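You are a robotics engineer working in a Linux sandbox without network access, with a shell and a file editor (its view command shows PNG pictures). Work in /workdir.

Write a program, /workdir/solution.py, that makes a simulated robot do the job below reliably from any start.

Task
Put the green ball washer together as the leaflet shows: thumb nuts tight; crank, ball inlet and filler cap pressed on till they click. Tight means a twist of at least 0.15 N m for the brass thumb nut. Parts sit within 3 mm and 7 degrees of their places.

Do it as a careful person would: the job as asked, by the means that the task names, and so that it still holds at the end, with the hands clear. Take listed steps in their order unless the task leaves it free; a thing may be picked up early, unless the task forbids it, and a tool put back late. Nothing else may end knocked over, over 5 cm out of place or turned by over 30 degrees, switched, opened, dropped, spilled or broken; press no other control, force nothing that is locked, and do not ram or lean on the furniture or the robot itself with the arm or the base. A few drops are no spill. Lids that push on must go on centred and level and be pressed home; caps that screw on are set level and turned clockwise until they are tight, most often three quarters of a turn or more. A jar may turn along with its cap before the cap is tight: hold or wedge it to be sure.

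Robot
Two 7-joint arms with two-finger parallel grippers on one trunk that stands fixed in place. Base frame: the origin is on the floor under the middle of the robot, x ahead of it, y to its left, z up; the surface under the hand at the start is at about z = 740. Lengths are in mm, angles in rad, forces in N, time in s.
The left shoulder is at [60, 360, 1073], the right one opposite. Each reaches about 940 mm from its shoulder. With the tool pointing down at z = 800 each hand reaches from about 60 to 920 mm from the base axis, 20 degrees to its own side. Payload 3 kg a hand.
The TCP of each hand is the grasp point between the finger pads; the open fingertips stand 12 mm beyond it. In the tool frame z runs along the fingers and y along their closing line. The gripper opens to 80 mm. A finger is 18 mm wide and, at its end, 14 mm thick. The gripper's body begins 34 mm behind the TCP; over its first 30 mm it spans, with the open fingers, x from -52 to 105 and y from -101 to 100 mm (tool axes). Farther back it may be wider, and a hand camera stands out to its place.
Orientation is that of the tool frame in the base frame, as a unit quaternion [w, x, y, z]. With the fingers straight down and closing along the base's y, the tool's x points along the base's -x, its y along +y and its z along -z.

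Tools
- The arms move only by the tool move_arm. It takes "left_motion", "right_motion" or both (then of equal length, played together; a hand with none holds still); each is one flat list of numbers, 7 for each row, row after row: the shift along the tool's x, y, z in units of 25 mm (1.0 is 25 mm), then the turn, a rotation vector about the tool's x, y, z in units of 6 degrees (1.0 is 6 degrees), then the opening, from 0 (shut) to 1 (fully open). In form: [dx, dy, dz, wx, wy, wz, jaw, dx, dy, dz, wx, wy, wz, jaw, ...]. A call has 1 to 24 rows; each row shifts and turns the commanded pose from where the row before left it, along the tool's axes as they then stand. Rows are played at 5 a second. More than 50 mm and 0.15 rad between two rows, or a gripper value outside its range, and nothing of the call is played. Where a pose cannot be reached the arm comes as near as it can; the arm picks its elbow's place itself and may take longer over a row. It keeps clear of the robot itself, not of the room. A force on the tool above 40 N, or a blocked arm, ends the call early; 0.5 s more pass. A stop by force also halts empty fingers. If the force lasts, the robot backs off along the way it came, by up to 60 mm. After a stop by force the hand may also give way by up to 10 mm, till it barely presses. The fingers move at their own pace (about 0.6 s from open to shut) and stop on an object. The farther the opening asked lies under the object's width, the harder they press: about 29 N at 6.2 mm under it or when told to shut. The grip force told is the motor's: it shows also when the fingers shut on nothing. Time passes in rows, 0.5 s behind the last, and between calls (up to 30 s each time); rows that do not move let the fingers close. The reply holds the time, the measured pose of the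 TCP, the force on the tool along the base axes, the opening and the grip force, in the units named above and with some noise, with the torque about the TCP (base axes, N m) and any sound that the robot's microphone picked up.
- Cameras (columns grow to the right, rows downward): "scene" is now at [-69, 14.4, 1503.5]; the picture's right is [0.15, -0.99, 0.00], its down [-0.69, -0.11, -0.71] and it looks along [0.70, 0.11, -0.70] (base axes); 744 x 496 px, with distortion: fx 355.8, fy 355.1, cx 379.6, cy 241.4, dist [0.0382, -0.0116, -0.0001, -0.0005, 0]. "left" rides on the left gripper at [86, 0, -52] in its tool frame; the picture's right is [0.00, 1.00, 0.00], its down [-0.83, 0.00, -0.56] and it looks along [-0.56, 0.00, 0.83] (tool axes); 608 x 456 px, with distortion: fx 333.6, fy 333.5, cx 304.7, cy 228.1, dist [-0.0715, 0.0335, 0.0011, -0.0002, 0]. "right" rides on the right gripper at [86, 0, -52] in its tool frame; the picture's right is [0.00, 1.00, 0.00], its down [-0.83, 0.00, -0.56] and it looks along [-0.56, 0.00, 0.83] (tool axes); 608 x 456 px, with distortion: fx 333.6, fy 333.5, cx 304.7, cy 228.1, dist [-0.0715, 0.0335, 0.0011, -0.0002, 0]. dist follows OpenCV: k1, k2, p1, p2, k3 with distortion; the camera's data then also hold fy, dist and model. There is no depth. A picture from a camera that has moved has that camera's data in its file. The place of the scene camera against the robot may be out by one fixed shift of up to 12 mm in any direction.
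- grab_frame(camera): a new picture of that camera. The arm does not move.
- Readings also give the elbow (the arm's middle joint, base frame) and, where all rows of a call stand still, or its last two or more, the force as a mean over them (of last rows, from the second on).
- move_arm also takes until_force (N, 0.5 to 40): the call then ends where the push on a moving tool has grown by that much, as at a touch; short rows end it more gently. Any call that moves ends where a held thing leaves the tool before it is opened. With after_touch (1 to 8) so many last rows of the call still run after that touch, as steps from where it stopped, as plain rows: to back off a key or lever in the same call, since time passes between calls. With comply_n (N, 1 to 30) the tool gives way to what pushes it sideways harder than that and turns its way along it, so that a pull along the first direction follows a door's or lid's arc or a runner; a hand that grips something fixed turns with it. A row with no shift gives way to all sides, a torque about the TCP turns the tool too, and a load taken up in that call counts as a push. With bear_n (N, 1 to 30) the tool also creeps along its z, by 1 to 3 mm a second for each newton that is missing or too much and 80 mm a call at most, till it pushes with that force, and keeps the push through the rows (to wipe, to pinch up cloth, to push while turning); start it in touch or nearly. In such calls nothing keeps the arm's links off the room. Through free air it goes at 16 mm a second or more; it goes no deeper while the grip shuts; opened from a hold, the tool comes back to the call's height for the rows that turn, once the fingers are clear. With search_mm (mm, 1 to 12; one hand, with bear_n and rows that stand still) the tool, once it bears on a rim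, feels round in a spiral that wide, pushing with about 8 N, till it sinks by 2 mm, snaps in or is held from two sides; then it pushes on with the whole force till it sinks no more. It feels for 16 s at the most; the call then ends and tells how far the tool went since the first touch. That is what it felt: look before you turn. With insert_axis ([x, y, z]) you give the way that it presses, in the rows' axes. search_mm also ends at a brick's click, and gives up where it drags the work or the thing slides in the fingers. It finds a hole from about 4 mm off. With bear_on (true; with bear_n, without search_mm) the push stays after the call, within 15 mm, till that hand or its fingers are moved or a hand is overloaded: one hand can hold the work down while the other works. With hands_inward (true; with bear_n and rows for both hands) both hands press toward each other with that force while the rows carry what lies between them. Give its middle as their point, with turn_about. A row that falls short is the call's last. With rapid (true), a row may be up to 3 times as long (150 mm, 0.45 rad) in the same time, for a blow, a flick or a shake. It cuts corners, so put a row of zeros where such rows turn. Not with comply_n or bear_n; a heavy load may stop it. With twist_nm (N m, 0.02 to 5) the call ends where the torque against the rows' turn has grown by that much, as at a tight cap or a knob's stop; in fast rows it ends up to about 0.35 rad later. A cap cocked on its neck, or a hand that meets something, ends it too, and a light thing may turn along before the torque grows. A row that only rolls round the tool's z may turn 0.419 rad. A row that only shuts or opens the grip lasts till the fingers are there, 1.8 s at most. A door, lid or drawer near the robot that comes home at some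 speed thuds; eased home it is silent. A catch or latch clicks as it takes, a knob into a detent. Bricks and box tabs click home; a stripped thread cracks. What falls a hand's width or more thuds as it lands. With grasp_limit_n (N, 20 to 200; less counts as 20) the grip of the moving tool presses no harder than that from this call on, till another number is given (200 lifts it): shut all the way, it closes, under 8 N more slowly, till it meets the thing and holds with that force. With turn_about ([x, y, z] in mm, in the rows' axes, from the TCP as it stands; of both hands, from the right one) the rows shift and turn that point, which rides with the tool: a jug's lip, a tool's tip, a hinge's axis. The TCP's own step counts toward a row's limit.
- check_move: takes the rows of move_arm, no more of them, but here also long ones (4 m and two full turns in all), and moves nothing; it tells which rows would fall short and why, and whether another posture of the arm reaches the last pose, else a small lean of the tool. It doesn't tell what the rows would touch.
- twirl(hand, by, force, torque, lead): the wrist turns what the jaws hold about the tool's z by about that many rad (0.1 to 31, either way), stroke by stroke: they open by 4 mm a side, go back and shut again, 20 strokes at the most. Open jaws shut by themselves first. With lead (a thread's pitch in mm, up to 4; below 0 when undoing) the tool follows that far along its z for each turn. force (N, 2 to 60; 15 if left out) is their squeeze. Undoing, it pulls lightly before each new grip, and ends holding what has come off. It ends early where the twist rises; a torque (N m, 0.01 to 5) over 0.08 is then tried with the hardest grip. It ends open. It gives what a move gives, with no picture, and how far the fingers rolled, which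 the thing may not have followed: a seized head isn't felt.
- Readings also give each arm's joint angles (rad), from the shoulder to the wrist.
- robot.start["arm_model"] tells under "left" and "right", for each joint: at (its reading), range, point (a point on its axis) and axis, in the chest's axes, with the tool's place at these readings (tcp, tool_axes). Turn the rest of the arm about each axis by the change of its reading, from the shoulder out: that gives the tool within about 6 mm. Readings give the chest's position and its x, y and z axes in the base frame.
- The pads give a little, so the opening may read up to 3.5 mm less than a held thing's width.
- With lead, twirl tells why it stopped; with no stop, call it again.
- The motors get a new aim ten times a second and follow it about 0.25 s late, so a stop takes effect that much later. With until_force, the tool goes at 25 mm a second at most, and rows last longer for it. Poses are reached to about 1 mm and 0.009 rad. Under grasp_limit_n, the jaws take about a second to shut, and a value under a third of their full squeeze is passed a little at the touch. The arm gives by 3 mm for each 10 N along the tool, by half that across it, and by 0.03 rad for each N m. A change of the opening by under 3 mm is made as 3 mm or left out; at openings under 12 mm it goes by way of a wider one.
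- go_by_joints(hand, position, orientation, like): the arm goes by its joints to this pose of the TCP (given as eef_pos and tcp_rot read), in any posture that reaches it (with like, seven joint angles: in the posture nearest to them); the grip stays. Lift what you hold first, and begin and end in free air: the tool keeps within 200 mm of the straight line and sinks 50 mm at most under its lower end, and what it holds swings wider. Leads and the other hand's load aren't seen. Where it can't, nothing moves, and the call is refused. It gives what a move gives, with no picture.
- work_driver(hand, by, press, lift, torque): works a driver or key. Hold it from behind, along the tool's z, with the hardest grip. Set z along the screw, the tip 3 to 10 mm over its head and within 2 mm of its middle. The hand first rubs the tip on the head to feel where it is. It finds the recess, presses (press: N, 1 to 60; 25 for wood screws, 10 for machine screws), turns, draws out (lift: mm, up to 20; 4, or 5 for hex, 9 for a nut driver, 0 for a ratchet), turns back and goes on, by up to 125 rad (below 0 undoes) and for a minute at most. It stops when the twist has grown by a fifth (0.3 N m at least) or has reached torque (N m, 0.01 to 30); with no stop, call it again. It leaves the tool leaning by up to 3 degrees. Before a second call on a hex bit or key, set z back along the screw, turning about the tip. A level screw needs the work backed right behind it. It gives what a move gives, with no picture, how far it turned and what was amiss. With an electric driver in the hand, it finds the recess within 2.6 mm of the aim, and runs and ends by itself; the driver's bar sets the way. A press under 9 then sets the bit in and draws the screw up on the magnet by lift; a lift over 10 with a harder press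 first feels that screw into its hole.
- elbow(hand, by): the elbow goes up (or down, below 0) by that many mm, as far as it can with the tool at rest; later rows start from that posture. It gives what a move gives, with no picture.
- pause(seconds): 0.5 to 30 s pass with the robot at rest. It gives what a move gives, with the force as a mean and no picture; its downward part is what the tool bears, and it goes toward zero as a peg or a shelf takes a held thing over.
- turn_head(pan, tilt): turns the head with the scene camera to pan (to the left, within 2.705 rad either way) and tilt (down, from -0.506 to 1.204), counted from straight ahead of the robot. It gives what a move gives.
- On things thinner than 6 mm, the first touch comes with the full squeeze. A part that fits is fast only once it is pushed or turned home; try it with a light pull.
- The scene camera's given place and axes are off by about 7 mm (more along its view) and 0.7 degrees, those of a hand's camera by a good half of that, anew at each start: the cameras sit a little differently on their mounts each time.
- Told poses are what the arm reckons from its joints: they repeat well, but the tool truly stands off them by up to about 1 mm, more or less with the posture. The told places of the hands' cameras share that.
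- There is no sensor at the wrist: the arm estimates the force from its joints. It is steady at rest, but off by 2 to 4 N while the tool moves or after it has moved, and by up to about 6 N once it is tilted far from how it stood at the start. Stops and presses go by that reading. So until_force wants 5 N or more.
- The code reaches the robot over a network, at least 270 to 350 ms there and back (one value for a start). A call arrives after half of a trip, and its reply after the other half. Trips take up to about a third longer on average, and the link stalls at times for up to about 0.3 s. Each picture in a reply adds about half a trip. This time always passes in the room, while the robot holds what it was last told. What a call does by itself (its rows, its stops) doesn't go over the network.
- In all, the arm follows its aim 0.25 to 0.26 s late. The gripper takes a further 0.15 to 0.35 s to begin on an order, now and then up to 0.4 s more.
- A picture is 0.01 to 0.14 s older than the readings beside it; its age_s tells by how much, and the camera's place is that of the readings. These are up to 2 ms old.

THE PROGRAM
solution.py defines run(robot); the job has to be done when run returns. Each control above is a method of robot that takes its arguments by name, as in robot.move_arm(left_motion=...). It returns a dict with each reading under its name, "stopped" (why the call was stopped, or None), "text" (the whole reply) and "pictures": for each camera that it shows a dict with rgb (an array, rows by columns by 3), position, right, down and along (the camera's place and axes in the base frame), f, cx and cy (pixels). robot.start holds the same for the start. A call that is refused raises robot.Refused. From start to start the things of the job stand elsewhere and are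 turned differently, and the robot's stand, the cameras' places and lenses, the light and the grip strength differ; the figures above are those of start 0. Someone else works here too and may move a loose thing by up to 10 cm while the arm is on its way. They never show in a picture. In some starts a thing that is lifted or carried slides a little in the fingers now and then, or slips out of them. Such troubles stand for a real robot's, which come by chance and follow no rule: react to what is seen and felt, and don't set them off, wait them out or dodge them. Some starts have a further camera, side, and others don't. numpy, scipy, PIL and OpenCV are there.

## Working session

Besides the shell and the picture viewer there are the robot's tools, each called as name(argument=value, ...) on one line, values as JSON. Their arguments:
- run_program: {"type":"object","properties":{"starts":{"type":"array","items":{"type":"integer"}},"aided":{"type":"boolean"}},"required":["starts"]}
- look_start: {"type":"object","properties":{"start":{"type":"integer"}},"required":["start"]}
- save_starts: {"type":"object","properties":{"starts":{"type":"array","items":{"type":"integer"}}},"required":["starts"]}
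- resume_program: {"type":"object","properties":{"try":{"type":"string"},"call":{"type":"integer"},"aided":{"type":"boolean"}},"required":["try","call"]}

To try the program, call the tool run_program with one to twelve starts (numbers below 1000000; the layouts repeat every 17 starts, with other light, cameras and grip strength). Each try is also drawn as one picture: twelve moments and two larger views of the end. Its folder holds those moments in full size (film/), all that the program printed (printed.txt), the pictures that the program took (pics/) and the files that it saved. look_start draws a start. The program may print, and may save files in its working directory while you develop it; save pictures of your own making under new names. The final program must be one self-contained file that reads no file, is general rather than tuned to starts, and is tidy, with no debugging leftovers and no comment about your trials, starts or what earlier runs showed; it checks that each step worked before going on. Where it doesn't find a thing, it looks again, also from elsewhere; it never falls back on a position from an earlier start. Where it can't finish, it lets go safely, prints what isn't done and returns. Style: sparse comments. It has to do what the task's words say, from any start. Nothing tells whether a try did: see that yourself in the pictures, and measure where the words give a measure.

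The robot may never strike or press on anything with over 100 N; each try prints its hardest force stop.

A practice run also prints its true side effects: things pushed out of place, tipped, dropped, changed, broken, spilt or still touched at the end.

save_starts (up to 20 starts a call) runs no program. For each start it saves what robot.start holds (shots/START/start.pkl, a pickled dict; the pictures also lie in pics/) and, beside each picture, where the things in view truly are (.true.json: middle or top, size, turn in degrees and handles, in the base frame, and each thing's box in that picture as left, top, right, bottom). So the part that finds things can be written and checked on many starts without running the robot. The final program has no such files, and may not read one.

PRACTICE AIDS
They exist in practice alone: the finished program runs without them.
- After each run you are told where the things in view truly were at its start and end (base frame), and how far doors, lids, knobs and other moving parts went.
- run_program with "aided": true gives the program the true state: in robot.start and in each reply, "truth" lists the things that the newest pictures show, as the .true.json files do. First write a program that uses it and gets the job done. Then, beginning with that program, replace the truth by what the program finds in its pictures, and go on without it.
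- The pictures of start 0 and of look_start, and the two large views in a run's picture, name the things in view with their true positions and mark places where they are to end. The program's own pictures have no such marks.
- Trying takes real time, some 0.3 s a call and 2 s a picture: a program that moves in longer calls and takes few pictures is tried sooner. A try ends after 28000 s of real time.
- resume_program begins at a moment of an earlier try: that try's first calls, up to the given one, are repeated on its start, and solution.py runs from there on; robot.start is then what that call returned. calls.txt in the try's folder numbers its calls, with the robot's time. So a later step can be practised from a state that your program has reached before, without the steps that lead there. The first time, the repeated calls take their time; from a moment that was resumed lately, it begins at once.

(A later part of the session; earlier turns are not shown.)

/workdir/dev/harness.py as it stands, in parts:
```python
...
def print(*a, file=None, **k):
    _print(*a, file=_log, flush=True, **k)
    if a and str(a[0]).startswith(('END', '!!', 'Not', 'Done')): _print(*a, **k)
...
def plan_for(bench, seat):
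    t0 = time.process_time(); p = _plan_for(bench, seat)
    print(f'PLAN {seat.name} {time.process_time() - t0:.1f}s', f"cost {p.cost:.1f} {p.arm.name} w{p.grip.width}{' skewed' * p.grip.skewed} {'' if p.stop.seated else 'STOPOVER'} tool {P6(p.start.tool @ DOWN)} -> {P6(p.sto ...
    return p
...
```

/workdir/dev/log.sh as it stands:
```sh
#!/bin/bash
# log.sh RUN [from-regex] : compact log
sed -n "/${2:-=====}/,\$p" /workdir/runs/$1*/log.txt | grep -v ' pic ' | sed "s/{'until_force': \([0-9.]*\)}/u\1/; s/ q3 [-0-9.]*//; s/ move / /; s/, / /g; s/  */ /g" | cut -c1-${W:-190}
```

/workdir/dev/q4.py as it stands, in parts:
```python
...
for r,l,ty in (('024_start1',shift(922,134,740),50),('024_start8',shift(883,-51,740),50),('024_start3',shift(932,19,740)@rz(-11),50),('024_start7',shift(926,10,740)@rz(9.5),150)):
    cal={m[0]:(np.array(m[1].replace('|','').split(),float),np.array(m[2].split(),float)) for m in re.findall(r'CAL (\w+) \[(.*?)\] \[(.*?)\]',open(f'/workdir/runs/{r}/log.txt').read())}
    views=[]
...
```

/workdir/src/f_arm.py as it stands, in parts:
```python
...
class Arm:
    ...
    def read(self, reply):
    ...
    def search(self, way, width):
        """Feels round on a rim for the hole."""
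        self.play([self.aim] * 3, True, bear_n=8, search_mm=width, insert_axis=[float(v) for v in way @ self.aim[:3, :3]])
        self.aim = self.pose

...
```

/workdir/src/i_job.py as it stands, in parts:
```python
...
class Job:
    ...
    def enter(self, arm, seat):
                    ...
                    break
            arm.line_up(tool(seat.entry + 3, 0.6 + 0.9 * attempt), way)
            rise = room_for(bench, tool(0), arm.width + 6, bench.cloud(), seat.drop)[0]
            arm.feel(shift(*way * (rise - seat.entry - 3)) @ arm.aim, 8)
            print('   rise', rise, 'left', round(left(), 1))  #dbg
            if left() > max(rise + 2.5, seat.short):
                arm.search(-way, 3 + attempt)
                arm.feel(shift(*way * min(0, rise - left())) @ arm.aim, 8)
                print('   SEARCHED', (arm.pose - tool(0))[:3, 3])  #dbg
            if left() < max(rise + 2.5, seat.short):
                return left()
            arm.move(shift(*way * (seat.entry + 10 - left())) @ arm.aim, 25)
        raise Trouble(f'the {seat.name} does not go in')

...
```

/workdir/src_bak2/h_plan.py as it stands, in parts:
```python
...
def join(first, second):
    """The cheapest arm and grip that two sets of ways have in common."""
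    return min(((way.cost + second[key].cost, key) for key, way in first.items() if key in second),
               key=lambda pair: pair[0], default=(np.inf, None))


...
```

View /workdir/v/a.png

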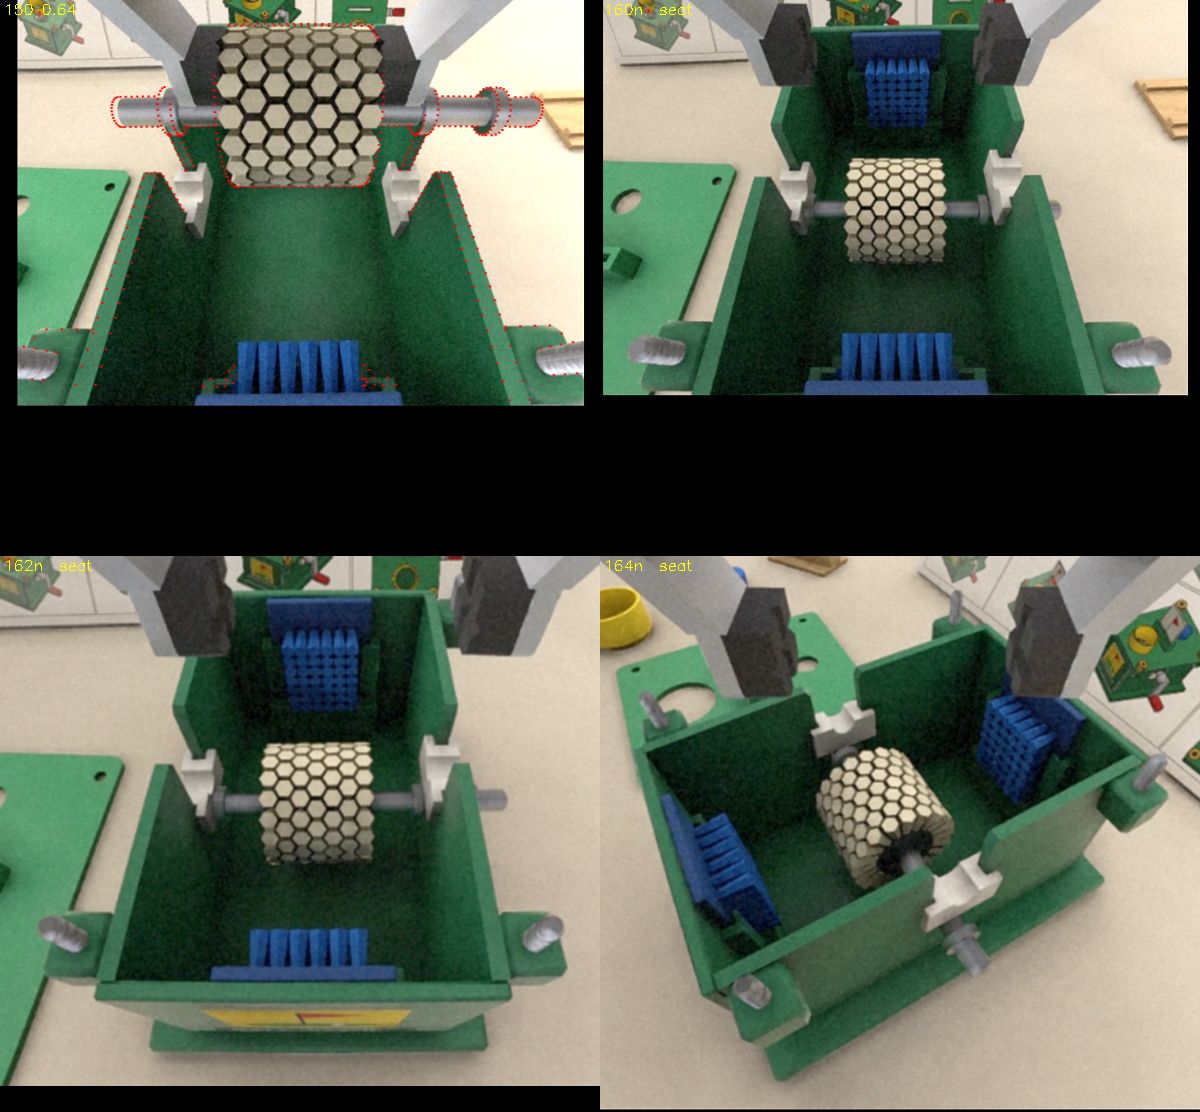

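```bash
cd /workdir; cat > dev/sum.py <<'EOF'
"""sum.py RUNPREFIX [kindregex]: one line per seat"""
import sys,glob,re
pat=re.compile(sys.argv[2] if len(sys.argv)>2 else '.')
rows={}
for d in sorted(glob.glob(f'/workdir/runs/{sys.argv[1]}*')):
    try: L=open(d+'/log.txt').read().split('\n')
    except OSError: continue
    cur=None
    for l in L:
        if l.startswith('====='): cur=[]; rows.setdefault(l[6:],[]).append((d.split('start')[-1],cur))
        elif cur is None: continue
        elif l.startswith('PLAN'): cur.append(re.search(r'(left|right) w[\d.]+',l).group(0).replace('left ','L').replace('right ','R')+('~' if 'STOPOVER' in l else ''))
        elif 'rise' in l and 'left' in l and not l.strip().startswith('#'): p=l.split(); cur.append(f'r{float(p[1]):.0f}/{p[3]}')
        elif re.match(r' +(SEARCHED|PUSHED|pressed|SLID|seated|PECK)',l): cur.append(re.sub(r' +',' ',l.strip()).replace('SEARCHED ','S').replace('seated ','=').replace(' False','').replace('[ ','[').replace('-0.0','0').replace('0.0','0'))
        elif l.startswith('Trouble'): cur.append('T:'+l[9:45])
for k,v in rows.items():
    if pat.search(k):
        print('==',k)
        for s,c in v: print('  ',s,' '.join(c)[:int(sys.argv[3]) if len(sys.argv)>3 else 260])
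EOF
python3 dev/sum.py 027 'pad|bearing|roller' 230
```

```text
== far brush pad
   103 Lw50 r16/33.7 S[-0.96 06 11.6 ] =1.83 [0.1 0.3 0 | -0.2 0.2 0.4]
   104 Lw50 r18/18.5 =1.72 [0.1 0.3 1.1 | -0.1 0.6 0.3]
   105 Lw50 r16/33.7 S[-0.74 -0.45 12.29] =1.7 [0 -0.5 0.1 | 0.1 0.4 -0.4]
   107 Lw50 r18/34.0 S[-0.69 0.34 13.44] =1.82 [-0.1 0.4 0.4 | 0.1 0.1 -0.1]
   109 Lw50 r16/34.6 S[-0.66 0.13 13.24] =1.85 [0.1 0.4 0.1 | 0 0 0.1]
   110 Lw50 r16/32.4 S[-2.95 3.65 11.23] =1.84 [0.1 0.5 -0.4 | -0.3 -0.1 -0.1]
   111 Lw50 r20/34.0 S[-1.12 -0.28 15.29] =1.79 [0.1 0.4 0.4 | -0.1 -0.2 0]
   112 Lw50 r18/33.2 S[-4.77 0.27 12.95] =1.86 [0.1 0 0.1 | 0.1 0 -0.6]
== near brush pad
   103 Lw50 r16/61.4 S[1.67 0.79 11.4 ] =1.82 [0.2 0 -0.1 | 0 0.1 0.4]
   104 Lw50 r18/33.5 S[0.6 03 13.74] =1.75 [0.1 -0.3 0.6 | -0.3 0.1 0.1]
   105 Lw50 r18/18.8 =1.73 [0.1 -0.4 1.2 | 0 0.3 0.1]
   107 Lw4 r18/17.9 =1.78 [0.1 0.1 -1.1 | 0 -0.5 -0.1]
   109 Lw50 r18/34.0 S[2.5 0.91 13.04] =1.73 [0.3 -0.3 0.3 | 0 -0.2 0.2]
   110 Lw50 T:the brush pad slipped out of the fin T:no brush pad was found. T:no brush pad was found. T:no brush pad was found. T:no brush pad was found. T:no brush pad was found. T:no brush pad was found. T:no brush pad was found. T:no
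   111 Lw4 r18/18.7 =1.64 [0.2 0.1 0 | 0.2 0.3 0.3]
   112 Lw50 r18/34.4 S[1.05 -0.3 14.12] =1.82 [0.2 0.3 0.2 | -0.1 0 0.1]
== right lower bearing
   103 Rw13.8 r0/0.2 =1.82 [-0.1 0.3 0.2 | 0 0.1 0.1]
   104 Rw33.6~ Rw13.8 r2/45.4 S[-0.24 08 -0.11] =1.84 [-0.2 0.3 0.5 | -0.1 -0.1 -0.2]
   105 Rw13.8 r0/44.8 S[-2.76 -0.67 -0.1 ] =1.89 [-0.1 0.5 -0.6 | 0.1 -0.3 -0.4]
   107 Rw13.8 SLID [1.2 0 0 | 0 -0.1 0] 1.74 first 1.71 r0/45.6 S[-0.8 01 0.1 ] =1.89 [-0.3 0.1 -0.4 | 0 0 -0.1]
   109 Rw33.6~ Lw13.8 SLID [0.1 -0.1 0.4 | 0 2.5 0] 1.74 first 1.8 r2/45.8 S[-1.04 0.43 0.4 ] =1.8 [-0.3 0.2 -0.1 | -0.3 -0.2 0.3]
   111 Lw13.8 r4/3.9 =1.94 [-0.3 -0.2 -0.1 | 0.1 0 0]
   112 Rw13.8 r0/45.6 S[-0.63 -0.75 0. ] =1.92 [-0.2 -0.1 -0.2 | 0 -0.2 -0.2]
== left lower bearing
   103 Rw33.6~ T:the fingers missed the lower bearing Rw33.6~ Lw33.6~ Rw13.8 r4/3.5 =1.75 [-0.1 -0.1 -0.1 | 0.2 0 -0.2]
   104 Rw24~ Lw13.8 Rw13.8 r2/45.4 S[-0.58 07 0.1 ] =1.86 [-0.2 -0.2 -0.1 | 0.2 -0.4 -0.5]
   105 Rw33.6~ Lw13.8 r0/1.0 =1.87 [-0.4 -0.2 -0.7 | 0.2 -0.2 0]
   107 Rw33.6~ Lw13.8 r0/45.2 S[-0.79 04 0.19] =1.91 [-0.2 0 -0.1 | 0 0.3 -0.2]
   109 Rw36~ Lw13.8 r2/45.8 S[-0.65 09 0.3 ] =1.86 [-0.2 0.2 -0.2 | -0.1 0.1 0.1]
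   111 Rw33.6~ Lw13.8 r0/0.6 =1.94 [-0.4 0.1 -0.5 | 0 -0.3 0.1]
   112 Rw33.6~ Lw13.8 r2/1.6 =1.91 [-0.2 -0.3 0.1 | 0.3 -0.2 -0.1]
== roller
   103 Rw44 r0/5.1 S[-0.57 0.84 -11.01] =0.81 [0.3 -0.5 -1.1 | 0.1 0 0.2] =0.95 [-0.1 0.4 -0.2 | 0.1 0 0.1] =1.15 [0 0.2 -0.7 | -0.8 0 -0.2]
   104 Rw44 r0/0.6 =1.65 [0 -0.1 -0.6 | 0.3 -0.1 -0.3]
   105 Rw44 r0/0.1 =1.64 [0 0.3 -1.0 | 0.2 0 -0.1]
   107 Rw44 SLID [-0.3 0.2 -1.7 | 1.2 0.9 -0.5] 1.59 first 1.31 r0/-0.8 =1.53 [0.2 -1.1 -1.6 | 0.4 -0.1 0]
   109 Lw44 r0/-0.4 =1.48 [0 -0.9 -1.2 | 0.3 0 0.1]
   111 T:there is no way to bring the roller  T:there is no way to bring the roller  T:there is no way to bring the roller  T:there is no way to bring the roller  T:there is no way to bring the roller  T:there is no way to bring the roll
   112 Rw44 r0/0.6 =1.58 [0.5 -0.1 -1.1 | 0.2 0 0.2]
== right upper bearing
   103 Rw13.8 r0/9.6 S[-0.55 -0.6 9.59] r0/28.5 S[-0.45 -0.34 9.7 ] r0/31.6 S[0.31 -0.36 9.2 ] T:the right upper bearing does not go  Rw13.8 r0/9.7 S[-0.56 -0.52 9.58] r0/31.9 S[04 -0.29 9.48] r0/32.0 S[0.17 0.59 9.58] T:the right upper 
   104 Rw13.8 r0/0.6 =1.73 [0 -0.4 0.6 | 0.3 -0.1 0.2]
   105 Rw13.8 r0/0.1 =1.75 [0 -0.5 0.1 | 0.4 -0.3 0.2]
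   107 Rw13.8 T:the upper bearing slipped out of the Rw13.8 r0/30.7 S[-1.11 -0.25 -0. ] =1.69 [0 -0.3 -0.1 | 0.4 0 0.4]
   109 Rw13.8 r0/29.4 S[-1.15 -0.8 -0.2 ] =1.71 [-0.1 -0.2 -1.5 | 0.1 0 0]
   112 Rw13.8 T:the upper bearing slipped out of the Rw13.8 r0/0.2 =1.68 [-0.1 0 0 | 0.2 0.1 0]
== left upper bearing
   104 Rw33.6~ Lw13.8 r0/-0.1 =1.66 [0.3 0.2 0 | -0.2 0.1 0.3]
   105 Lw13.8 r0/-0.0 =1.66 [0.3 0.3 0.1 | -0.2 -0.2 0]
   107 Rw13.8 T:the upper bearing slipped out of the Rw33.6~ Rw33.6~ Lw13.8 r0/0.1 =1.74 [0 0.1 -0.1 | -0.1 -0.1 -0.5]
   109 Lw13.8 r0/0.1 =1.74 [0 0.4 -0.5 | -0.1 0 -0.2]
   112 T:there is no way to bring the upper b T:there is no way to bring the upper b T:there is no way to bring the upper b T:there is no way to bring the upper b T:there is no way to bring the upper b T:there is no way to bring the uppe
```

```bash
cd /workdir; for s in 104 105; do W=170 dev/log.sh 027_start$s '===== crank' | sed '/^Trouble: the crank is not/q' | grep -v -e observe -e spot; done; python3 dev/sum.py 027 'crank|lid|nut|cap|inlet|sign' 300
```

```text
===== crank
PLAN crank 0.1s cost 2.2 right w19.4 tool [618.7 -95.4 755.5 | 0.0 -0.0 115.5] -> [761.2 -59.0 812.9 | 0.0 -0.0 89.9]
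 #224 532s l n23 [429.4 469.9 1020.4] F[-0.3 -0.1 1.5] o19.8 g0.0 
 #225 537s r n18 [619.5 -95.6 841.0] F[-0.4 -0.6 0.3] o31.6 g0.0 
 #227 538s r n1 [619.6 -95.9 841.4] F[-0.3 -0.2 0.5] o31.6 g0.1 
 #228 543s r n18 [619.2 -96.1 755.0] F[-0.8 -1.3 0.6] o31.6 g0.1 u10 
 #229 544s r n1 [619.3 -96.1 755.1] F[-0.5 -1.3 0.4] o18.6 g31.3 
 fit crank [0.0 -0.1 0.1 | 0.1 -0.0 0.2] share 0.78 like 0.55
 #231 548s r n12 [619.0 -95.8 866.5] F[-0.5 -0.6 2.0] o18.6 g31.7 
 fit crank [-0.0 0.0 -0.0 | 0.1 -0.1 0.4] share 0.86 like 0.53
 #233 551s r n7 [761.1 -83.7 853.7] F[-1.3 1.2 0.0] o18.6 g31.4 
 #234 554s r n9 [761.8 -83.9 812.2] F[-1.2 0.3 -1.2] o18.6 g31.8 u12.0 
 fit crank [-0.0 0.0 0.0 | -0.0 0.0 0.2] share 0.92 like 0.74
 washer [ 2.68 -1.43 -0.38] [0.73]
 #236 556s r n2 [763.7 -78.4 812.6] F[-1.0 -2.6 0.2] o18.6 g31.9 
 #237 557s r n3 [763.5 -78.2 811.7] F[-0.7 -1.9 1.9] o18.6 g32.0 
 #238 559s r n3 [763.6 -78.1 812.2] F[-0.4 -0.4 0.1] o18.6 g31.6 
 #239 561s r n4 [764.2 -70.9 811.6] F[-0.5 -2.7 -0.7] o18.6 g32.3 u8 stopped in row 4 (right hand): TOUCH
 rise 0.0 left 9.6
 #240 568s r n3 [762.5 -58.4 811.9] F[-2.1 -2.4 1.4] o18.6 g31.6 {'bear_n': 8 'search_mm': 3 'insert_axis': [-0.9998832303832368 0.00784569249181165 0.013113760242916331]
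 #241 569s r n1 [762.5 -58.4 812.1] F[-2.0 -2.1 1.1] o18.6 g32.0 u8 
 SEARCHED [-1.18 2.88 -0.18]
 #242 571s r n12 [763.3 -58.0 811.7] F[-0.8 -2.3 0.3] o18.6 g31.7 u12 stopped in row 6 (right hand): TOUCH
 pressed [-0.74 2.86 -0.97] False
 #243 573s r n1 [762.5 -56.8 812.6] F[0.8 -0.2 0.3] o25.7 g0.0 
 #244 576s r n8 [762.7 -56.6 854.1] F[0.9 -1.2 0.7] o25.7 g0.1 
 washer [ 0.21 -0.57 -0.24] [0.44]
 seated 0.44 [0.0 -2.7 0.0 | 0.0 -0.1 -0.1] False
 #246 580s r n14 [747.9 -46.6 909.5] F[-0.7 -2.2 0.1] o25.7 g0.1 
 washer [-1.33 2.98 0.49] [0.72]
 seated 0.54 [-0.1 1.5 0.2 | 0.3 -0.1 0.1] False
 #248 584s r n10 [743.6 -38.5 909.8] F[-1.0 -1.0 -1.0] o25.7 g0.1 
 washer [-0.72 0.39 -0.17] [0.78]
 seated 0.58 [0.0 -7.1 -0.4 | -0.2 -0.1 0.2] False
 #250 589s r n18 [745.5 -49.5 909.8] F[0.6 -0.4 0.5] o25.7 g0.0 
 washer [ 0.2 -0.7 0.16] [0.77]
 seated 0.43 [-0.0 -8.3 -0.1 | 0.1 0.0 -0.0] False
Trouble: the crank is not in its seat.
===== crank
PLAN crank 0.2s cost 2.1 right w19.4 tool [606.7 -101.0 755.4 | 0.0 -0.0 106.6] -> [759.1 -59.8 812.8 | 0.0 -0.0 89.3]
 #183 422s l n23 [429.7 470.5 1019.1] F[0.4 -0.4 -0.8] o19.7 g0.1 
 #184 426s r n17 [607.1 -102.1 839.7] F[0.0 -0.9 -0.3] o31.7 g0.0 
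 #186 428s r n1 [607.1 -102.1 839.6] F[-0.1 -0.8 -0.3] o31.7 g0.0 
 #187 432s r n17 [607.3 -101.3 754.9] F[0.7 -0.6 0.8] o31.7 g0.0 u10 
 #188 433s r n1 [607.1 -101.3 754.4] F[0.9 -0.5 0.7] o18.5 g39.3 
 fit crank [-0.0 -0.9 0.0 | 0.1 0.1 0.0] share 0.79 like 0.57
 #190 437s r n12 [607.6 -101.5 865.1] F[0.6 -0.6 -0.8] o18.5 g38.8 
 fit crank [-0.0 -0.1 -0.0 | 0.0 -0.1 0.3] share 0.81 like 0.67
 #192 440s r n7 [759.6 -83.9 854.7] F[-0.8 -2.1 -1.5] o18.5 g38.7 
 #193 442s r n9 [759.2 -83.6 811.0] F[0.3 -0.7 -0.4] o18.5 g38.7 u12.0 
 fit crank [0.0 -0.1 -0.0 | 0.1 0.0 0.2] share 0.90 like 0.78
 washer [-0.13 1.53 -0.1 ] [0.65]
 #195 444s r n2 [759.1 -74.9 811.1] F[1.1 -1.8 -2.8] o18.5 g38.9 
 #196 445s r n3 [758.7 -75.7 811.8] F[0.4 -1.3 -1.0] o18.5 g39.1 
 #197 447s r n4 [758.6 -59.4 811.9] F[0.0 -3.2 0.1] o18.5 g39.0 u8 
 rise 0.0 left 1.6
 #198 449s r n11 [760.5 -58.3 812.1] F[-0.1 -3.4 -0.2] o18.5 g39.6 u12 stopped in row 6 (right hand): TOUCH
 pressed [ 1.4 -0.83 -0.1 ] False
 #199 450s r n1 [759.6 -57.4 812.0] F[-0.3 -0.2 0.1] o25.4 g0.1 
 #200 452s r n8 [759.1 -57.2 849.4] F[-0.4 -1.4 -2.0] o25.4 g0.1 
 washer [-0.51 0.06 -0.11] [0.66]
 seated 0.27 [0.1 1.0 0.1 | 0.3 -0.0 -0.0] False
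 #202 457s r n14 [735.8 -51.2 911.9] F[0.6 0.5 -1.3] o25.4 g0.1 
 washer [ 0.97 -1.04 0.12] [0.8]
 seated 0.39 [0.0 0.0 -0.0 | -0.4 0.0 -0.1] False
 #204 460s r n10 [742.5 -50.3 911.7] F[-1.7 -1.3 -0.1] o25.4 g0.0 
 washer [-0.15 0.16 -0.13] [0.77]
 seated 0.38 [0.0 -7.4 0.0 | -0.1 0.0 -0.0] False
 #206 465s r n18 [733.1 -47.5 911.3] F[2.2 -0.7 -1.5] o25.4 g0.1 
 washer [ 0.39 -0.68 0.14] [0.77]
 seated 0.42 [0.1 -8.7 -0.3 | -0.6 -0.1 0.1] False
Trouble: the crank is not in its seat.
== crank
   104 Rw19.4 r0/9.6 S[-1.18 2.88 -0.18] pressed [-0.74 2.86 -0.97] =0.44 [0 -2.7 0 | 0 -0.1 -0.1] =0.54 [-0.1 1.5 0.2 | 0.3 -0.1 0.1] =0.58 [0 -7.1 -0.4 | -0.2 -0.1 0.2] =0.43 [0 -8.3 -0.1 | 0.1 0 0] T:the crank is not in its seat. T:there is no way to bring the crank t T:there is no way to bring the cran
   105 Rw19.4 r0/1.6 pressed [1.4 -0.83 -0.1 ] =0.27 [0.1 1.0 0.1 | 0.3 0 0] =0.39 [0 0 0 | -0.4 0 -0.1] =0.38 [0 -7.4 0 | -0.1 0 0] =0.42 [0.1 -8.7 -0.3 | -0.6 -0.1 0.1] T:the crank is not in its seat. Rw20.4~ Rw19.4 r0/10.9 S[1.01 2.42 0.29] pressed [2.26 1.92 -1.1 ] =0.26 [0 -5.1 0.1 | 0.3 -0.1 0.1] =0.
   107 Rw19.4 r0/-0.1 pressed [0.6 1.96 01] =0.25 [-0.1 -6.0 -0.1 | 0 0.1 -0.2] =0.42 [-0.1 -8.4 0.3 | 0.3 -0.1 0] =0.44 [0 -7.8 0.1 | 0.9 -0.3 0.1] =0.32 [0 0.7 0 | 0 0 0] T:the crank is not in its seat. Rw19.4 r0/10.2 S[1.62 2.43 -0.89] pressed [2.28 3.85 -1.49] True =0.38 [-0.1 -2.3 0.1 | 0.2 0 -0.2] Tr
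   109 Rw19.4 r0/3.2 pressed [1.35 -1.41 0.14] True =0.45 [-0.4 -3.0 -0.7 | -0.9 -0.3 0] True
== lid
   107 Lw14 r0/0.5 =1.9 [-0.1 -0.1 -0.6 | 0.2 0.1 0]
   109 Lw70.6 r0/15.7 S[-0.38 -1.02 -3.91] =1.83 [0.6 0.2 -0.5 | 0.1 0 -0.1]
== near right thumb nut
   107 Rw22 r0/5.9 =1.58 [0 -0.3 0 | 0.4 -0.1 0] True
   109 Lw22 r0/6.1 =1.55 [0.3 -0.6 -0.1 | 0.1 -0.2 0] True
== near left thumb nut
   107 Lw22 r0/6.2 =1.54 [0.2 -0.2 -0.3 | 0.4 -0.1 0] True
   109 Lw22 r0/6.3 T:a move was refused: row 2 steps fart =1.67 [0 0.1 0.1 | 0 -0.4 0] =1.5 [1.0 -0.5 0.1 | -0.1 0 0] True
== far left thumb nut
   107 Lw22 r0/5.1 =1.56 [-0.5 -0.6 -0.3 | -0.4 -0.1 0] True
   109 Lw22 r0/5.2 =1.56 [-0.3 -0.1 -0.1 | -0.2 -0.1 0] True
== far right thumb nut
   107 Rw22 SLID [0 0.1 -0.1 | -0.1 0 0] 1.16 first 1.39 SLID [0.1 0 -0.1 | 0 -0.4 0] 1.17 first 1.39 r0/6.0 T:a move was refused: row 1 steps fart =1.39 [-0.2 -0.3 -0.4 | 0.8 -0.4 0] T:a move was refused: row 1 steps fart =1.29 [-0.1 -0.1 -0.4 | 0.2 0 0] T:a move was refused: row 1 steps fart =1.28 [0 -0.
   109 Lw22 r0/10.1 S[0.82 -0.35 4.98] =1.37 [1.0 0.4 -0.2 | -0.2 -0.2 0] True
== filler cap
   109 Lw30 r0/6.1 S[-2.01 0.75 1.83] pressed [-1.2 0.42 0.19] True =1.51 [-0.2 0.3 -0.2 | -0.1 -0.3 0] True
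== ball inlet
   109 Lw58 r0/1.6 pressed [-0.59 0.2 0.27] True =1.78 [-1.1 -0.2 -0.3 | 0 -0.1 0] True
== sign
   109 Lw60 r0/0.5 =1.83 [-0.6 -0.2 -0.9 | 0.1 0.8 -0.2]
```

```bash
cd /workdir; export OMP_NUM_THREADS=1 OPENBLAS_NUM_THREADS=1; python3 dev/show.py 027_start104 235wn 245wn 247wn 249wn; cp v/a.png v/b.png;  python3 dev/show.py 027_start105 201wn 203wn; python3 -c "
import cv2,numpy as np
a=cv2.imread('/workdir/v/b.png');b=cv2.imread('/workdir/v/a.png');b=cv2.resize(b,(a.shape[1],b.shape[0]*a.shape[1]//b.shape[1]));cv2.imwrite('/workdir/v/a.png',np.vstack([a,b]))"; for s in 107 109; do W=170 dev/log.sh 027_start$s '===== crank' | sed '/^===== lid/q' | grep -v -e observe | tail -n +12 | head -60; done
```

```text
 #243 577s r n9 [762.1 -80.9 813.2] F[-0.3 -1.0 -0.8] o18.7 g28.5 u12.0 
 fit crank [-0.0 -0.0 0.0 | -0.0 0.1 0.2] share 0.66 like 0.71
 washer [ 0.65 -2.01 -0.25] [0.82]
 #245 579s r n2 [762.5 -76.1 812.3] F[1.7 -3.0 -1.5] o18.7 g28.8 
 #246 581s r n3 [762.4 -75.9 813.4] F[0.3 -1.6 0.6] o18.7 g29.1 
 #247 582s r n3 [763.2 -76.0 812.5] F[0.3 -0.8 -0.6] o18.7 g29.1 
 #248 583s r n3 [762.5 -75.7 813.5] F[0.8 -2.7 0.3] o18.7 g28.8 
 #249 585s r n4 [762.3 -59.2 812.6] F[1.9 -0.6 -0.6] o18.7 g28.7 u8 
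 rise 0.0 left -0.1
 #250 587s r n11 [763.4 -57.2 812.8] F[1.9 -2.4 -0.1] o18.7 g29.1 u12 stopped in row 6 (right hand): TOUCH
 pressed [ 0.6 1.96 -0.01] False
 #251 588s r n1 [762.1 -56.2 813.6] F[2.0 0.1 -0.3] o25.6 g0.0 
 #252 591s r n8 [762.1 -56.4 852.6] F[1.7 -0.2 -0.3] o25.6 g0.1 
 washer [-2.31 2.49 -0.06] [0.74]
 seated 0.25 [-0.1 -6.0 -0.1 | -0.0 0.1 -0.2] False
 #254 595s r n14 [736.4 -47.1 918.2] F[-0.3 -0.7 -0.7] o25.6 g0.1 
 washer [ 0.63 -0.59 0.4 ] [0.81]
 seated 0.42 [-0.1 -8.4 0.3 | 0.3 -0.1 0.0] False
 #256 599s r n10 [740.3 -48.9 917.4] F[-0.4 -0.2 0.9] o25.6 g0.0 
 washer [-0.4 -0.09 -0.16] [0.8]
 seated 0.44 [-0.0 -7.8 0.1 | 0.9 -0.3 0.1] False
 #258 605s r n18 [736.9 -43.8 918.4] F[0.9 -1.8 0.7] o25.6 g0.1 
 washer [ 0.14 -0.27 0.19] [0.77]
 seated 0.32 [-0.0 0.7 0.0 | 0.0 -0.0 -0.0] False
Trouble: the crank is not in its seat.
 #260 608s r n10 [704.6 -47.5 924.5] F[2.4 -1.8 -1.3] o79.9 g0.0 
 spot crank [706.6 -57.1 750.6] up [-1 0 0] yaw -9 0.88+0.81 vis 1.00 range 249 
PLAN crank 0.1s cost 4.0 right w19.4 tool [683.9 -65.9 755.6 | 0.0 -0.0 80.9] -> [677.1 -58.2 812.9 | 0.0 -0.0 90.1]
 #262 613s r n13 [683.3 -65.8 870.8] F[1.1 -0.4 0.4] o31.3 g0.0 
 #263 615s r n6 [684.0 -65.1 841.9] F[1.6 -2.4 1.3] o31.3 g0.0 u12.0 
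 spot crank [707.1 -57.3 750.6] up [-1 0 0] yaw -9 0.61+0.66 vis 1.00 range 171 
 #265 617s r n1 [683.7 -66.4 841.6] F[0.2 -2.1 2.3] o31.3 g0.1 
 #266 621s r n18 [683.9 -65.6 755.0] F[2.5 -1.0 0.9] o31.3 g0.0 u10 
 #267 623s r n1 [683.9 -65.5 755.3] F[2.2 -0.7 1.0] o18.7 g28.7 
 fit crank [0.0 -0.5 0.1 | 0.1 0.1 -0.4] share 0.54 like 0.62
 #269 627s r n12 [684.0 -65.9 866.3] F[0.2 -0.1 -0.2] o18.7 g28.8 
 fit crank [0.0 -0.3 -0.1 | -0.2 -0.0 -0.1] share 0.80 like 0.72
 #271 629s r n4 [677.2 -80.5 854.9] F[0.8 0.5 -0.2] o18.7 g29.5 
 #272 632s r n9 [677.0 -81.1 812.5] F[0.5 -0.8 -0.7] o18.7 g28.5 u12.0 
 fit crank [0.0 0.1 -0.0 | -0.1 -0.0 -0.4] share 0.72 like 0.71
 washer [-1.93 -1.97 -0.13] [0.76]
 #274 633s r n1 [675.0 -83.3 812.2] F[0.1 -0.9 0.5] o18.7 g29.7 
 fit crank [0.0 0.0 -0.0 | -0.1 -0.1 -0.4] share 0.79 like 0.72
 washer [-0.68 -0.28 -0.28] [0.7]
 #276 635s r n2 [673.5 -76.1 811.8] F[1.1 -1.6 0.9] o18.7 g29.1 
 #277 636s r n3 [674.1 -75.9 812.2] F[0.0 -1.8 1.3] o18.7 g28.5 
 #278 638s r n4 [674.6 -69.1 812.1] F[0.2 -1.8 0.6] o18.7 g29.2 u8 stopped in row 4 (right hand): TOUCH
 rise 0.0 left 10.2
 #279 644s r n3 [675.7 -56.5 811.5] F[1.5 -3.3 1.3] o18.7 g28.4 {'bear_n': 8 'search_mm': 3 'insert_axis': [-0.9996738572556189 0.013883260880207951 0.021434415947351633]
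 #280 645s r n1 [675.8 -56.5 811.5] F[1.1 -3.4 1.3] o18.7 g29.0 u8 
 SEARCHED [ 1.62 2.43 -0.89]
 #281 647s r n11 [676.2 -54.7 811.6] F[-0.1 -2.7 1.9] o18.7 g29.2 u12 heard: snap stopped in row 5 (right hand): TOUCH
 pressed [ 2.28 3.85 -1.49] True
 #282 648s r n1 [676.2 -54.7 811.6] F[0.0 -1.2 0.6] o25.6 g0.1 
 #283 651s r n8 [675.7 -54.5 853.3] F[1.0 0.2 1.5] o25.6 g0.1 
 washer [ 1.89 2.71 -0.13] [0.7]
 seated 0.38 [-0.1 -2.3 0.1 | 0.2 0.0 -0.2] True
===== lid
 #211 517s r n8 [762.8 19.8 815.5] F[-0.8 -1.6 -0.2] o18.4 g34.2 u12.0 
 fit crank [-0.0 -0.3 -0.1 | 0.0 0.0 -0.1] share 0.55 like 0.54
 washer [-0.34 -0.37 -0.08] [0.67]
 #213 519s r n3 [762.1 26.1 815.8] F[-0.8 -1.4 -1.0] o18.4 g34.2 
 #214 521s r n4 [761.9 26.3 815.8] F[-0.5 -1.2 -1.2] o18.4 g34.2 
 #215 522s r n4 [762.6 40.3 815.7] F[-0.2 -8.0 -0.9] o18.4 g34.0 u8 
 rise 0.0 left 3.2
 #216 524s r n11 [763.2 42.2 815.9] F[0.3 -3.9 -1.2] o18.4 g34.5 u12 heard: snap stopped in row 6 (right hand): TOUCH
 pressed [ 1.35 -1.41 0.14] True
 #217 526s r n1 [762.0 43.1 815.9] F[-0.6 -1.0 -0.9] o25.5 g0.1 
 #218 528s r n5 [761.7 42.1 850.8] F[-0.7 -0.5 -1.4] o25.5 g0.0 
 washer [0.55 0.77 0.43] [0.66]
 seated 0.45 [-0.4 -3.0 -0.7 | -0.9 -0.3 0.0] True
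===== lid
```

View /workdir/v/a.png

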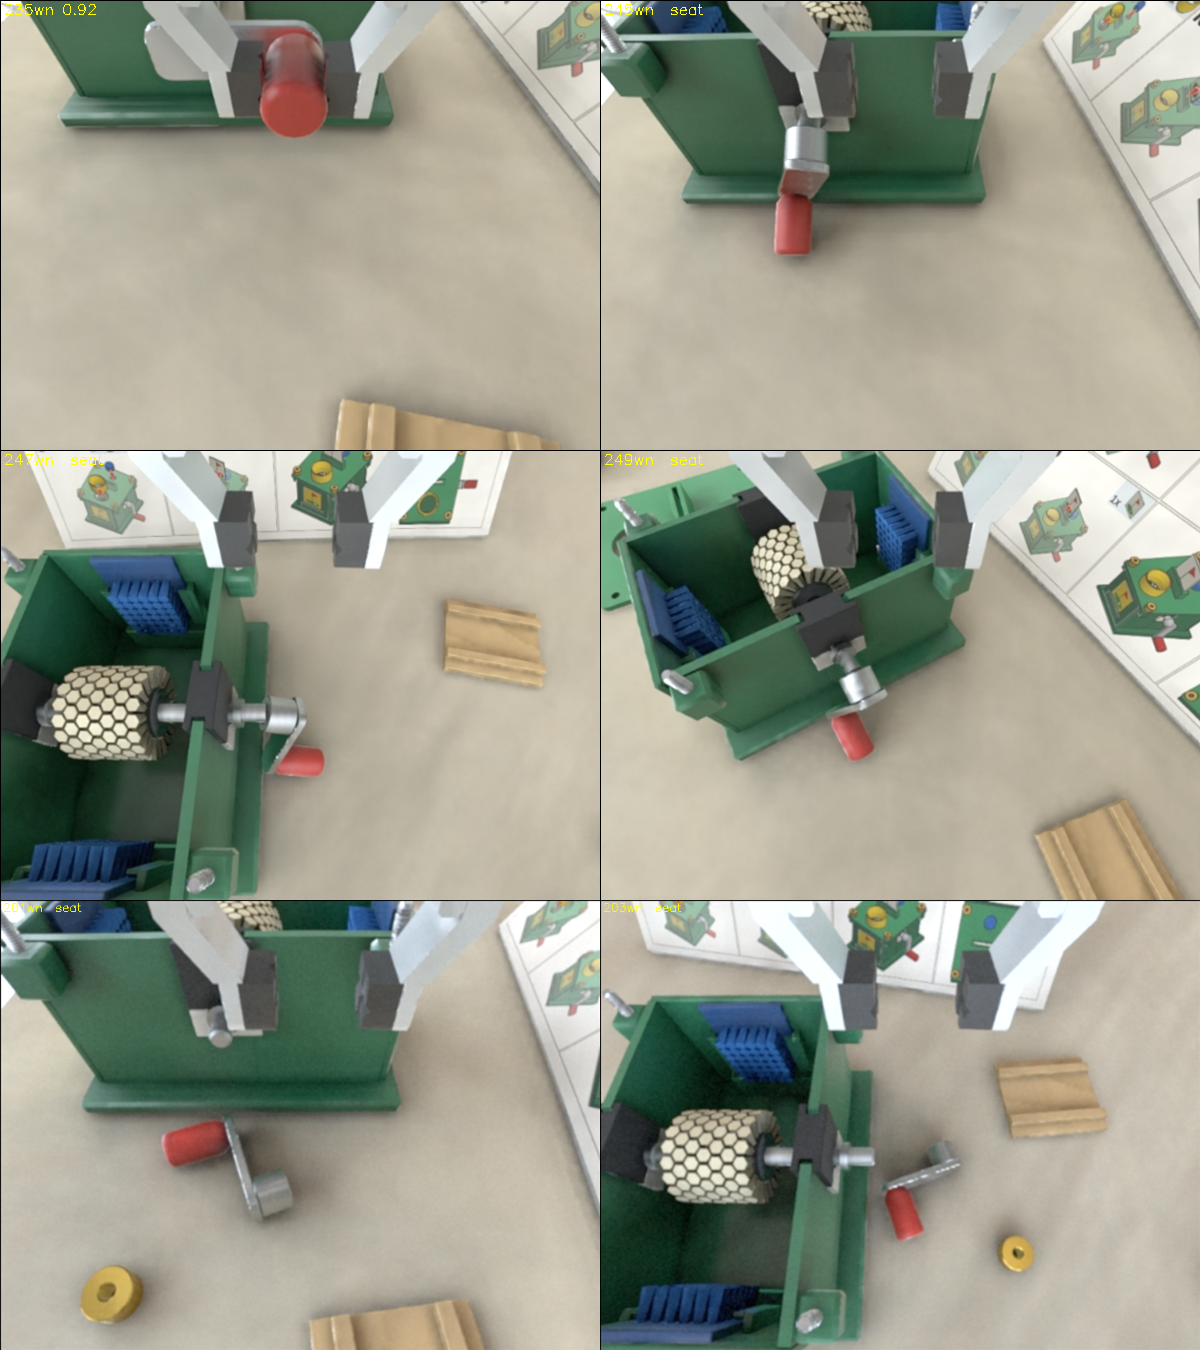

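```bash
cd /workdir; W=150 dev/log.sh 027_start109 '===== near left thumb' | sed '/^===== far left/q' | grep -v -e observe | awk '/^ M /{printf "%s/%s ",$2,$3; m=1; next} /n1 \[/&&m{next} {if(m)print ""; m=0; print}' | head -90; grep -n 'limit at 40' runs/027_start109/log.txt | cut -c1-150
```

```text
===== near left thumb nut
PLAN near left thumb nut 0.8s cost 2.8 left w22 tool [630.1 -126.2 756.0 | -0.0 -0.0 -60.0] -> [644.8 214.1 860.8 | -0.0 -0.0 -14.7]
 #296 729s l n15 [629.8 -125.3 902.2] F[0.7 0.3 1.0] o33.7 g0.0 
 #297 733s l n12 [629.9 -125.7 842.1] F[-1.4 0.1 0.9] o33.7 g0.1 u12.0 
 #299 734s l n1 [630.0 -125.5 841.6] F[-1.4 0.1 1.4] o33.7 g0.1 
 #300 739s l n18 [630.3 -125.7 755.6] F[0.0 1.8 0.4] o33.7 g0.0 u10 
 #301 741s l n1 [630.4 -125.6 755.6] F[0.1 1.7 0.3] o20.4 g34.3 
 fit thumb nut [-1.3 -0.0 -0.0 | -0.0 0.2 0.0] share 0.83 like 0.86
 #303 744s l n12 [629.8 -125.8 866.3] F[-0.3 1.0 0.8] o20.4 g34.2 
 fit thumb nut [0.1 -0.0 -0.0 | -0.0 0.2 0.0] share 0.81 like 0.83
 #305 750s l n17 [646.0 214.5 900.8] F[-1.1 -0.2 -0.5] o20.4 g34.4 
 #306 751s l n4 [646.6 213.5 882.2] F[-0.1 0.6 0.0] o20.4 g33.7 u12.0 
 fit thumb nut [-0.0 0.0 -0.0 | -0.0 0.1 0.0] share 0.86 like 0.88
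 washer [-0.77 -0.38 0.35] [0.69 0.21]
 #308 753s l n2 [645.6 213.0 875.6] F[-0.7 0.3 0.7] o20.4 g34.4 
 #309 755s l n3 [644.8 213.8 875.3] F[-1.2 -0.3 -0.5] o20.4 g34.1 
 #310 756s l n3 [644.7 213.2 866.7] F[0.5 0.9 -0.7] o19.7 g34.4 u8 stopped in row 3 (left hand): TOUCH
 rise 0.0 left 6.3
 swing 75.0 -165.0
 #311 759s l n9 [644.2 213.4 866.2] F[-1.5 2.2 -1.7] o19.7 g34.5 {'rapid': True} 
 now -165 down 0.46 of 6.29
 #312 763s l n13 [645.3 214.1 865.7] F[1.2 0.0 0.3] o29.6 g0.0 {'rapid': True} 
 #313 767s l n13 [643.8 213.5 865.2] F[-1.7 2.4 -0.7] o20.7 g34.4 {'rapid': True} 
 now -165 down 1.12 of 6.29
 #314 771s l n13 [645.4 214.5 865.0] F[0.5 1.3 0.8] o30.6 g0.0 {'rapid': True} 
 #315 774s l n13 [643.4 213.3 864.1] F[-2.5 3.5 2.3] o21.1 g34.1 {'rapid': True} 
 now -165 down 1.79 of 6.29
 #316 778s l n13 [645.6 213.3 863.4] F[-1.1 0.7 -0.5] o29.9 g0.0 {'rapid': True} 
 #317 782s l n13 [643.6 213.4 862.5] F[-0.9 0.1 -0.5] o19.7 g33.4 {'rapid': True} 
 now -165 down 2.46 of 6.29
 #318 786s l n13 [644.9 213.6 863.2] F[-1.3 -0.4 0.5] o29.9 g0.0 {'rapid': True} 
 #319 790s l n13 [643.5 213.3 861.4] F[0.5 1.4 -0.3] o20.7 g33.6 {'rapid': True} 
 now -165 down 3.12 of 6.29
 #320 794s l n13 [645.1 214.2 861.4] F[-0.8 2.1 -0.7] o29.9 g0.0 {'rapid': True} 
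 #321 798s l n13 [643.4 213.4 860.2] F[-0.6 1.6 -1.3] o21.1 g33.8 {'rapid': True} 
 now -165 down 3.79 of 6.29
 #322 802s l n13 [645.3 213.7 859.7] F[-0.4 0.5 -0.4] o29.9 g0.0 {'rapid': True} 
 #323 806s l n13 [643.8 213.4 859.0] F[-0.5 3.2 -0.2] o19.7 g33.3 {'rapid': True} 
 now -165 down 4.46 of 6.29
 #324 810s l n13 [644.9 213.8 858.9] F[0.0 -1.0 -1.0] o29.9 g0.0 {'rapid': True} 
 #325 814s l n13 [643.8 213.3 858.2] F[2.2 1.5 1.6] o20.7 g34.6 {'rapid': True} 
 now -165 down 5.12 of 6.29
 #326 818s l n13 [645.4 213.9 857.9] F[-1.0 0.3 -0.5] o30.6 g0.1 {'rapid': True} 
 #327 822s l n13 [644.0 213.6 857.5] F[1.9 2.3 1.6] o21.1 g33.7 {'rapid': True} 
 now -165 down 5.79 of 6.29
 #328 825s l n13 [644.5 211.9 857.8] F[-0.8 0.9 0.8] o29.9 g0.1 {'rapid': True} stopped in row 11 (left hand): the force on the tool passed its limit 
Trouble: a was refused: row 2 steps farther than a row can; nothing moved.
 washer [-0.14 -0.24 0.11] [0.76 0.19]
 seated 1.67 [-0.0 0.1 0.1 | -0.0 -0.4 0.0] False
 #330 829s l n6 [644.4 213.5 900.3] F[1.5 1.0 -1.7] o33.0 g0.0 
 #331 832s l n9 [644.9 213.2 860.6] F[-0.7 0.2 1.5] o33.0 g0.0 u12.0 
 swing 75.0 -165.0
 #332 834s l n4 [644.7 213.0 860.4] F[-1.3 3.5 1.6] o20.4 g34.4 {'rapid': True} 
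 now -59 down 0.16 of 0.06
 #333 835s l n1 [644.7 213.0 860.4] F[-0.8 3.9 1.3] o20.4 g33.7 
0.06/20.4 0.11/19.7 -0.08/19.7 0.12/19.7 0.48/20.1 0.13/20.7 
 #340 843s l n5 [643.9 213.3 895.1] F[-0.3 0.1 -0.8] o27.9 g0.0 
 washer [ 0.35 1.51 -0.73] [0.29 0.77]
 seated 1.5 [1.0 -0.5 0.1 | -0.1 0.0 0.0] True
===== far left thumb nut
436:  #253 609s move l n1 [726.2, 150.9, 857.5] F[-1.2, 0.8, 0.2]  o76.2 g0.1 q3 0.5  stopped in row 1 (left hand): the force on the tool passed its l
555:  #328 825s move l n13 [644.5, 211.9, 857.8] F[-0.8, 0.9, 0.8]  o29.9 g0.1 q3 0.5 {'rapid': True} stopped in row 11 (left hand): the force on the 
```

```bash
cd /workdir; W=170 dev/log.sh 027_start110 '===== near brush' | sed '/^Trouble: the brush/q' | tail -12;  W=170 dev/log.sh 027_start112 '===== right upper' | sed '/^Trouble: there is no/q' | grep -v -e 'fit ' -e ' n[1-3] ' | tail -42; W=170 dev/log.sh 027_start111 '===== left lower' | grep -E 'spot|LOST|PLAN'; grep 'spot roller' runs/027_start111/log.txt
```

```text
 #53 141s l n7 [830.0 194.8 855.4] F[0.7 -0.8 -0.3] o62.1 g0.1 
 #54 143s l n3 [829.8 195.1 843.1] F[-0.2 0.2 -0.3] o62.1 g0.0 u12.0 
 observe 0.1s pad0.0 
 #56 144s l n1 [829.7 195.2 843.0] F[-0.4 0.3 -0.2] o62.1 g0.2 
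 #57 147s l n9 [830.1 195.3 798.1] F[0.2 0.1 0.8] o62.1 g0.1 u10 
 #58 149s l n1 [829.9 194.8 797.8] F[-0.1 0.2 0.5] o49.3 g36.8 
 fit brush pad [-0.4 0.1 -0.0 | 0.0 -0.2 0.0] share 0.70 like 0.99
 #60 152s l n10 [830.0 195.2 868.0] F[-0.9 -0.5 -0.9] o49.3 g37.0 
 fit brush pad [0.0 -0.0 -0.0 | 0.0 -0.2 -0.0] share 0.69 like 0.98
 #62 158s l n24 [700.9 97.5 914.9] F[0.0 -0.4 -0.2] o49.3 g36.8 
 #63 160s l n9 [662.5 67.9 913.7] F[-1.1 -0.1 0.0] o31.3 g0.0 stopped in row 5 (left hand): the held thing left the tool; the commanded pose is now the measured one
Trouble: the brush pad slipped out of the fingers.
===== right upper bearing
PLAN right upper bearing 0.3s cost 1.2 right w13.8 tool [804.3 -314.2 767.4 | -0.0 -0.0 -1.7] -> [720.3 -1.9 835.4 | -0.0 -0.0 -0.0]
 #146 364s r n14 [805.1 -313.9 841.9] F[0.7 0.3 -2.0] o26.1 g0.1 
 spot upper bearing [ 804. -315.4 755.9] up [0 0 1] yaw -2 0.87+0.93 vis 1.00 range 164 
 observe 0.2s +upper bearing 
 #149 370s r n15 [803.8 -315.7 768.2] F[0.6 0.2 0.0] o26.1 g0.0 u10 
 #152 375s r n11 [804.0 -315.5 866.7] F[1.2 -0.5 -1.4] o13.8 g37.6 
 #154 379s r n16 [721.7 -8.6 886.0] F[0.0 -0.3 -1.2] o0.0 g29.5 heard: thud stopped in row 16 (right hand): the held thing left the tool; the commanded pose is now the me
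Trouble: the upper bearing slipped out of the fingers.
 #155 381s r n5 [721.6 -8.6 915.8] F[1.0 -0.8 -0.4] o0.0 g29.7 
 #156 383s r n4 [687.2 -6.2 918.9] F[0.6 0.0 0.0] o80.1 g0.1 
 spot upper bearing [733.3 -45.7 747.3] up [0 1 0] yaw 89 0.70+0.96 vis 0.99 range 272 next [0 1 0] 0.67+0.80
 observe 0.7s nut0.0 cran0.0 +upper bearing 
PLAN right upper bearing 0.3s cost 1.4 right w13.8 tool [716.3 -235.0 767.4 | -0.0 -0.0 -7.7] -> [720.3 -1.9 835.4 | -0.0 -0.0 -0.0]
 #158 387s r n10 [715.8 -234.9 841.2] F[0.8 -0.7 -0.7] o26.1 g0.0 
 observe 0.1s nut0.9 bear0.7 
 #161 393s r n15 [715.9 -235.6 767.6] F[0.5 -0.1 -0.7] o26.1 g0.0 u10 
 #164 398s r n11 [715.5 -235.4 866.8] F[0.8 -0.5 -0.3] o13.8 g38.2 
 #166 402s r n13 [720.3 -1.2 885.5] F[1.2 -0.2 -0.9] o13.8 g38.0 
 washer [-0.04 -0.22 0.1 ] [0.74]
 #173 412s r n7 [719.8 -2.3 835.9] F[-2.5 -1.3 1.0] o13.8 g38.0 u8 
 rise 0.0 left 0.2
 #175 416s r n9 [720.0 -2.7 892.7] F[2.0 -0.1 -1.1] o19.8 g0.1 
 washer [ 0.01 0.28 -0.07] [0.79]
 seated 1.68 [-0.1 -0.0 -0.0 | 0.2 0.1 0.0] False
===== left upper bearing
Trouble: there is no way to bring the upper bearing to its seat.
PLAN left lower bearing 6.4s cost 26.6 right w33.6 STOPOVER tool [756.5 31.6 759.8 | 14.5 -27.6 53.9] -> [715.2 -30.1 759.8 | 11.8 -28.4 43.9]
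PLAN left lower bearing 1.1s cost 2.4 left w13.8 tool [715.2 -30.1 758.6 | -0.0 -0.0 -45.0] -> [720.2 202.1 810.6 | 0.0 -0.0 0.2]
 spot lower bearing [717.3 -27.9 749.6] up [0 0 1] yaw 136 0.82+0.97 vis 1.00 range 168 
     spot roller [859.  -31.8 773.6] up [0 0 1] yaw -7 0.75+0.78 vis 1.00 range 410 next [0 0 1] 0.68+0.65
     spot roller [858.8 -30.6 773.6] up [0 0 1] yaw -7 0.80+0.70 vis 0.94 range 306 next [0 0 1] 0.75+0.66
     spot roller [861.4  -9.1 773.6] up [0 0 1] yaw 174 0.72+0.58 vis 0.77 range 223 next [0 0 1] 0.65+0.39
```

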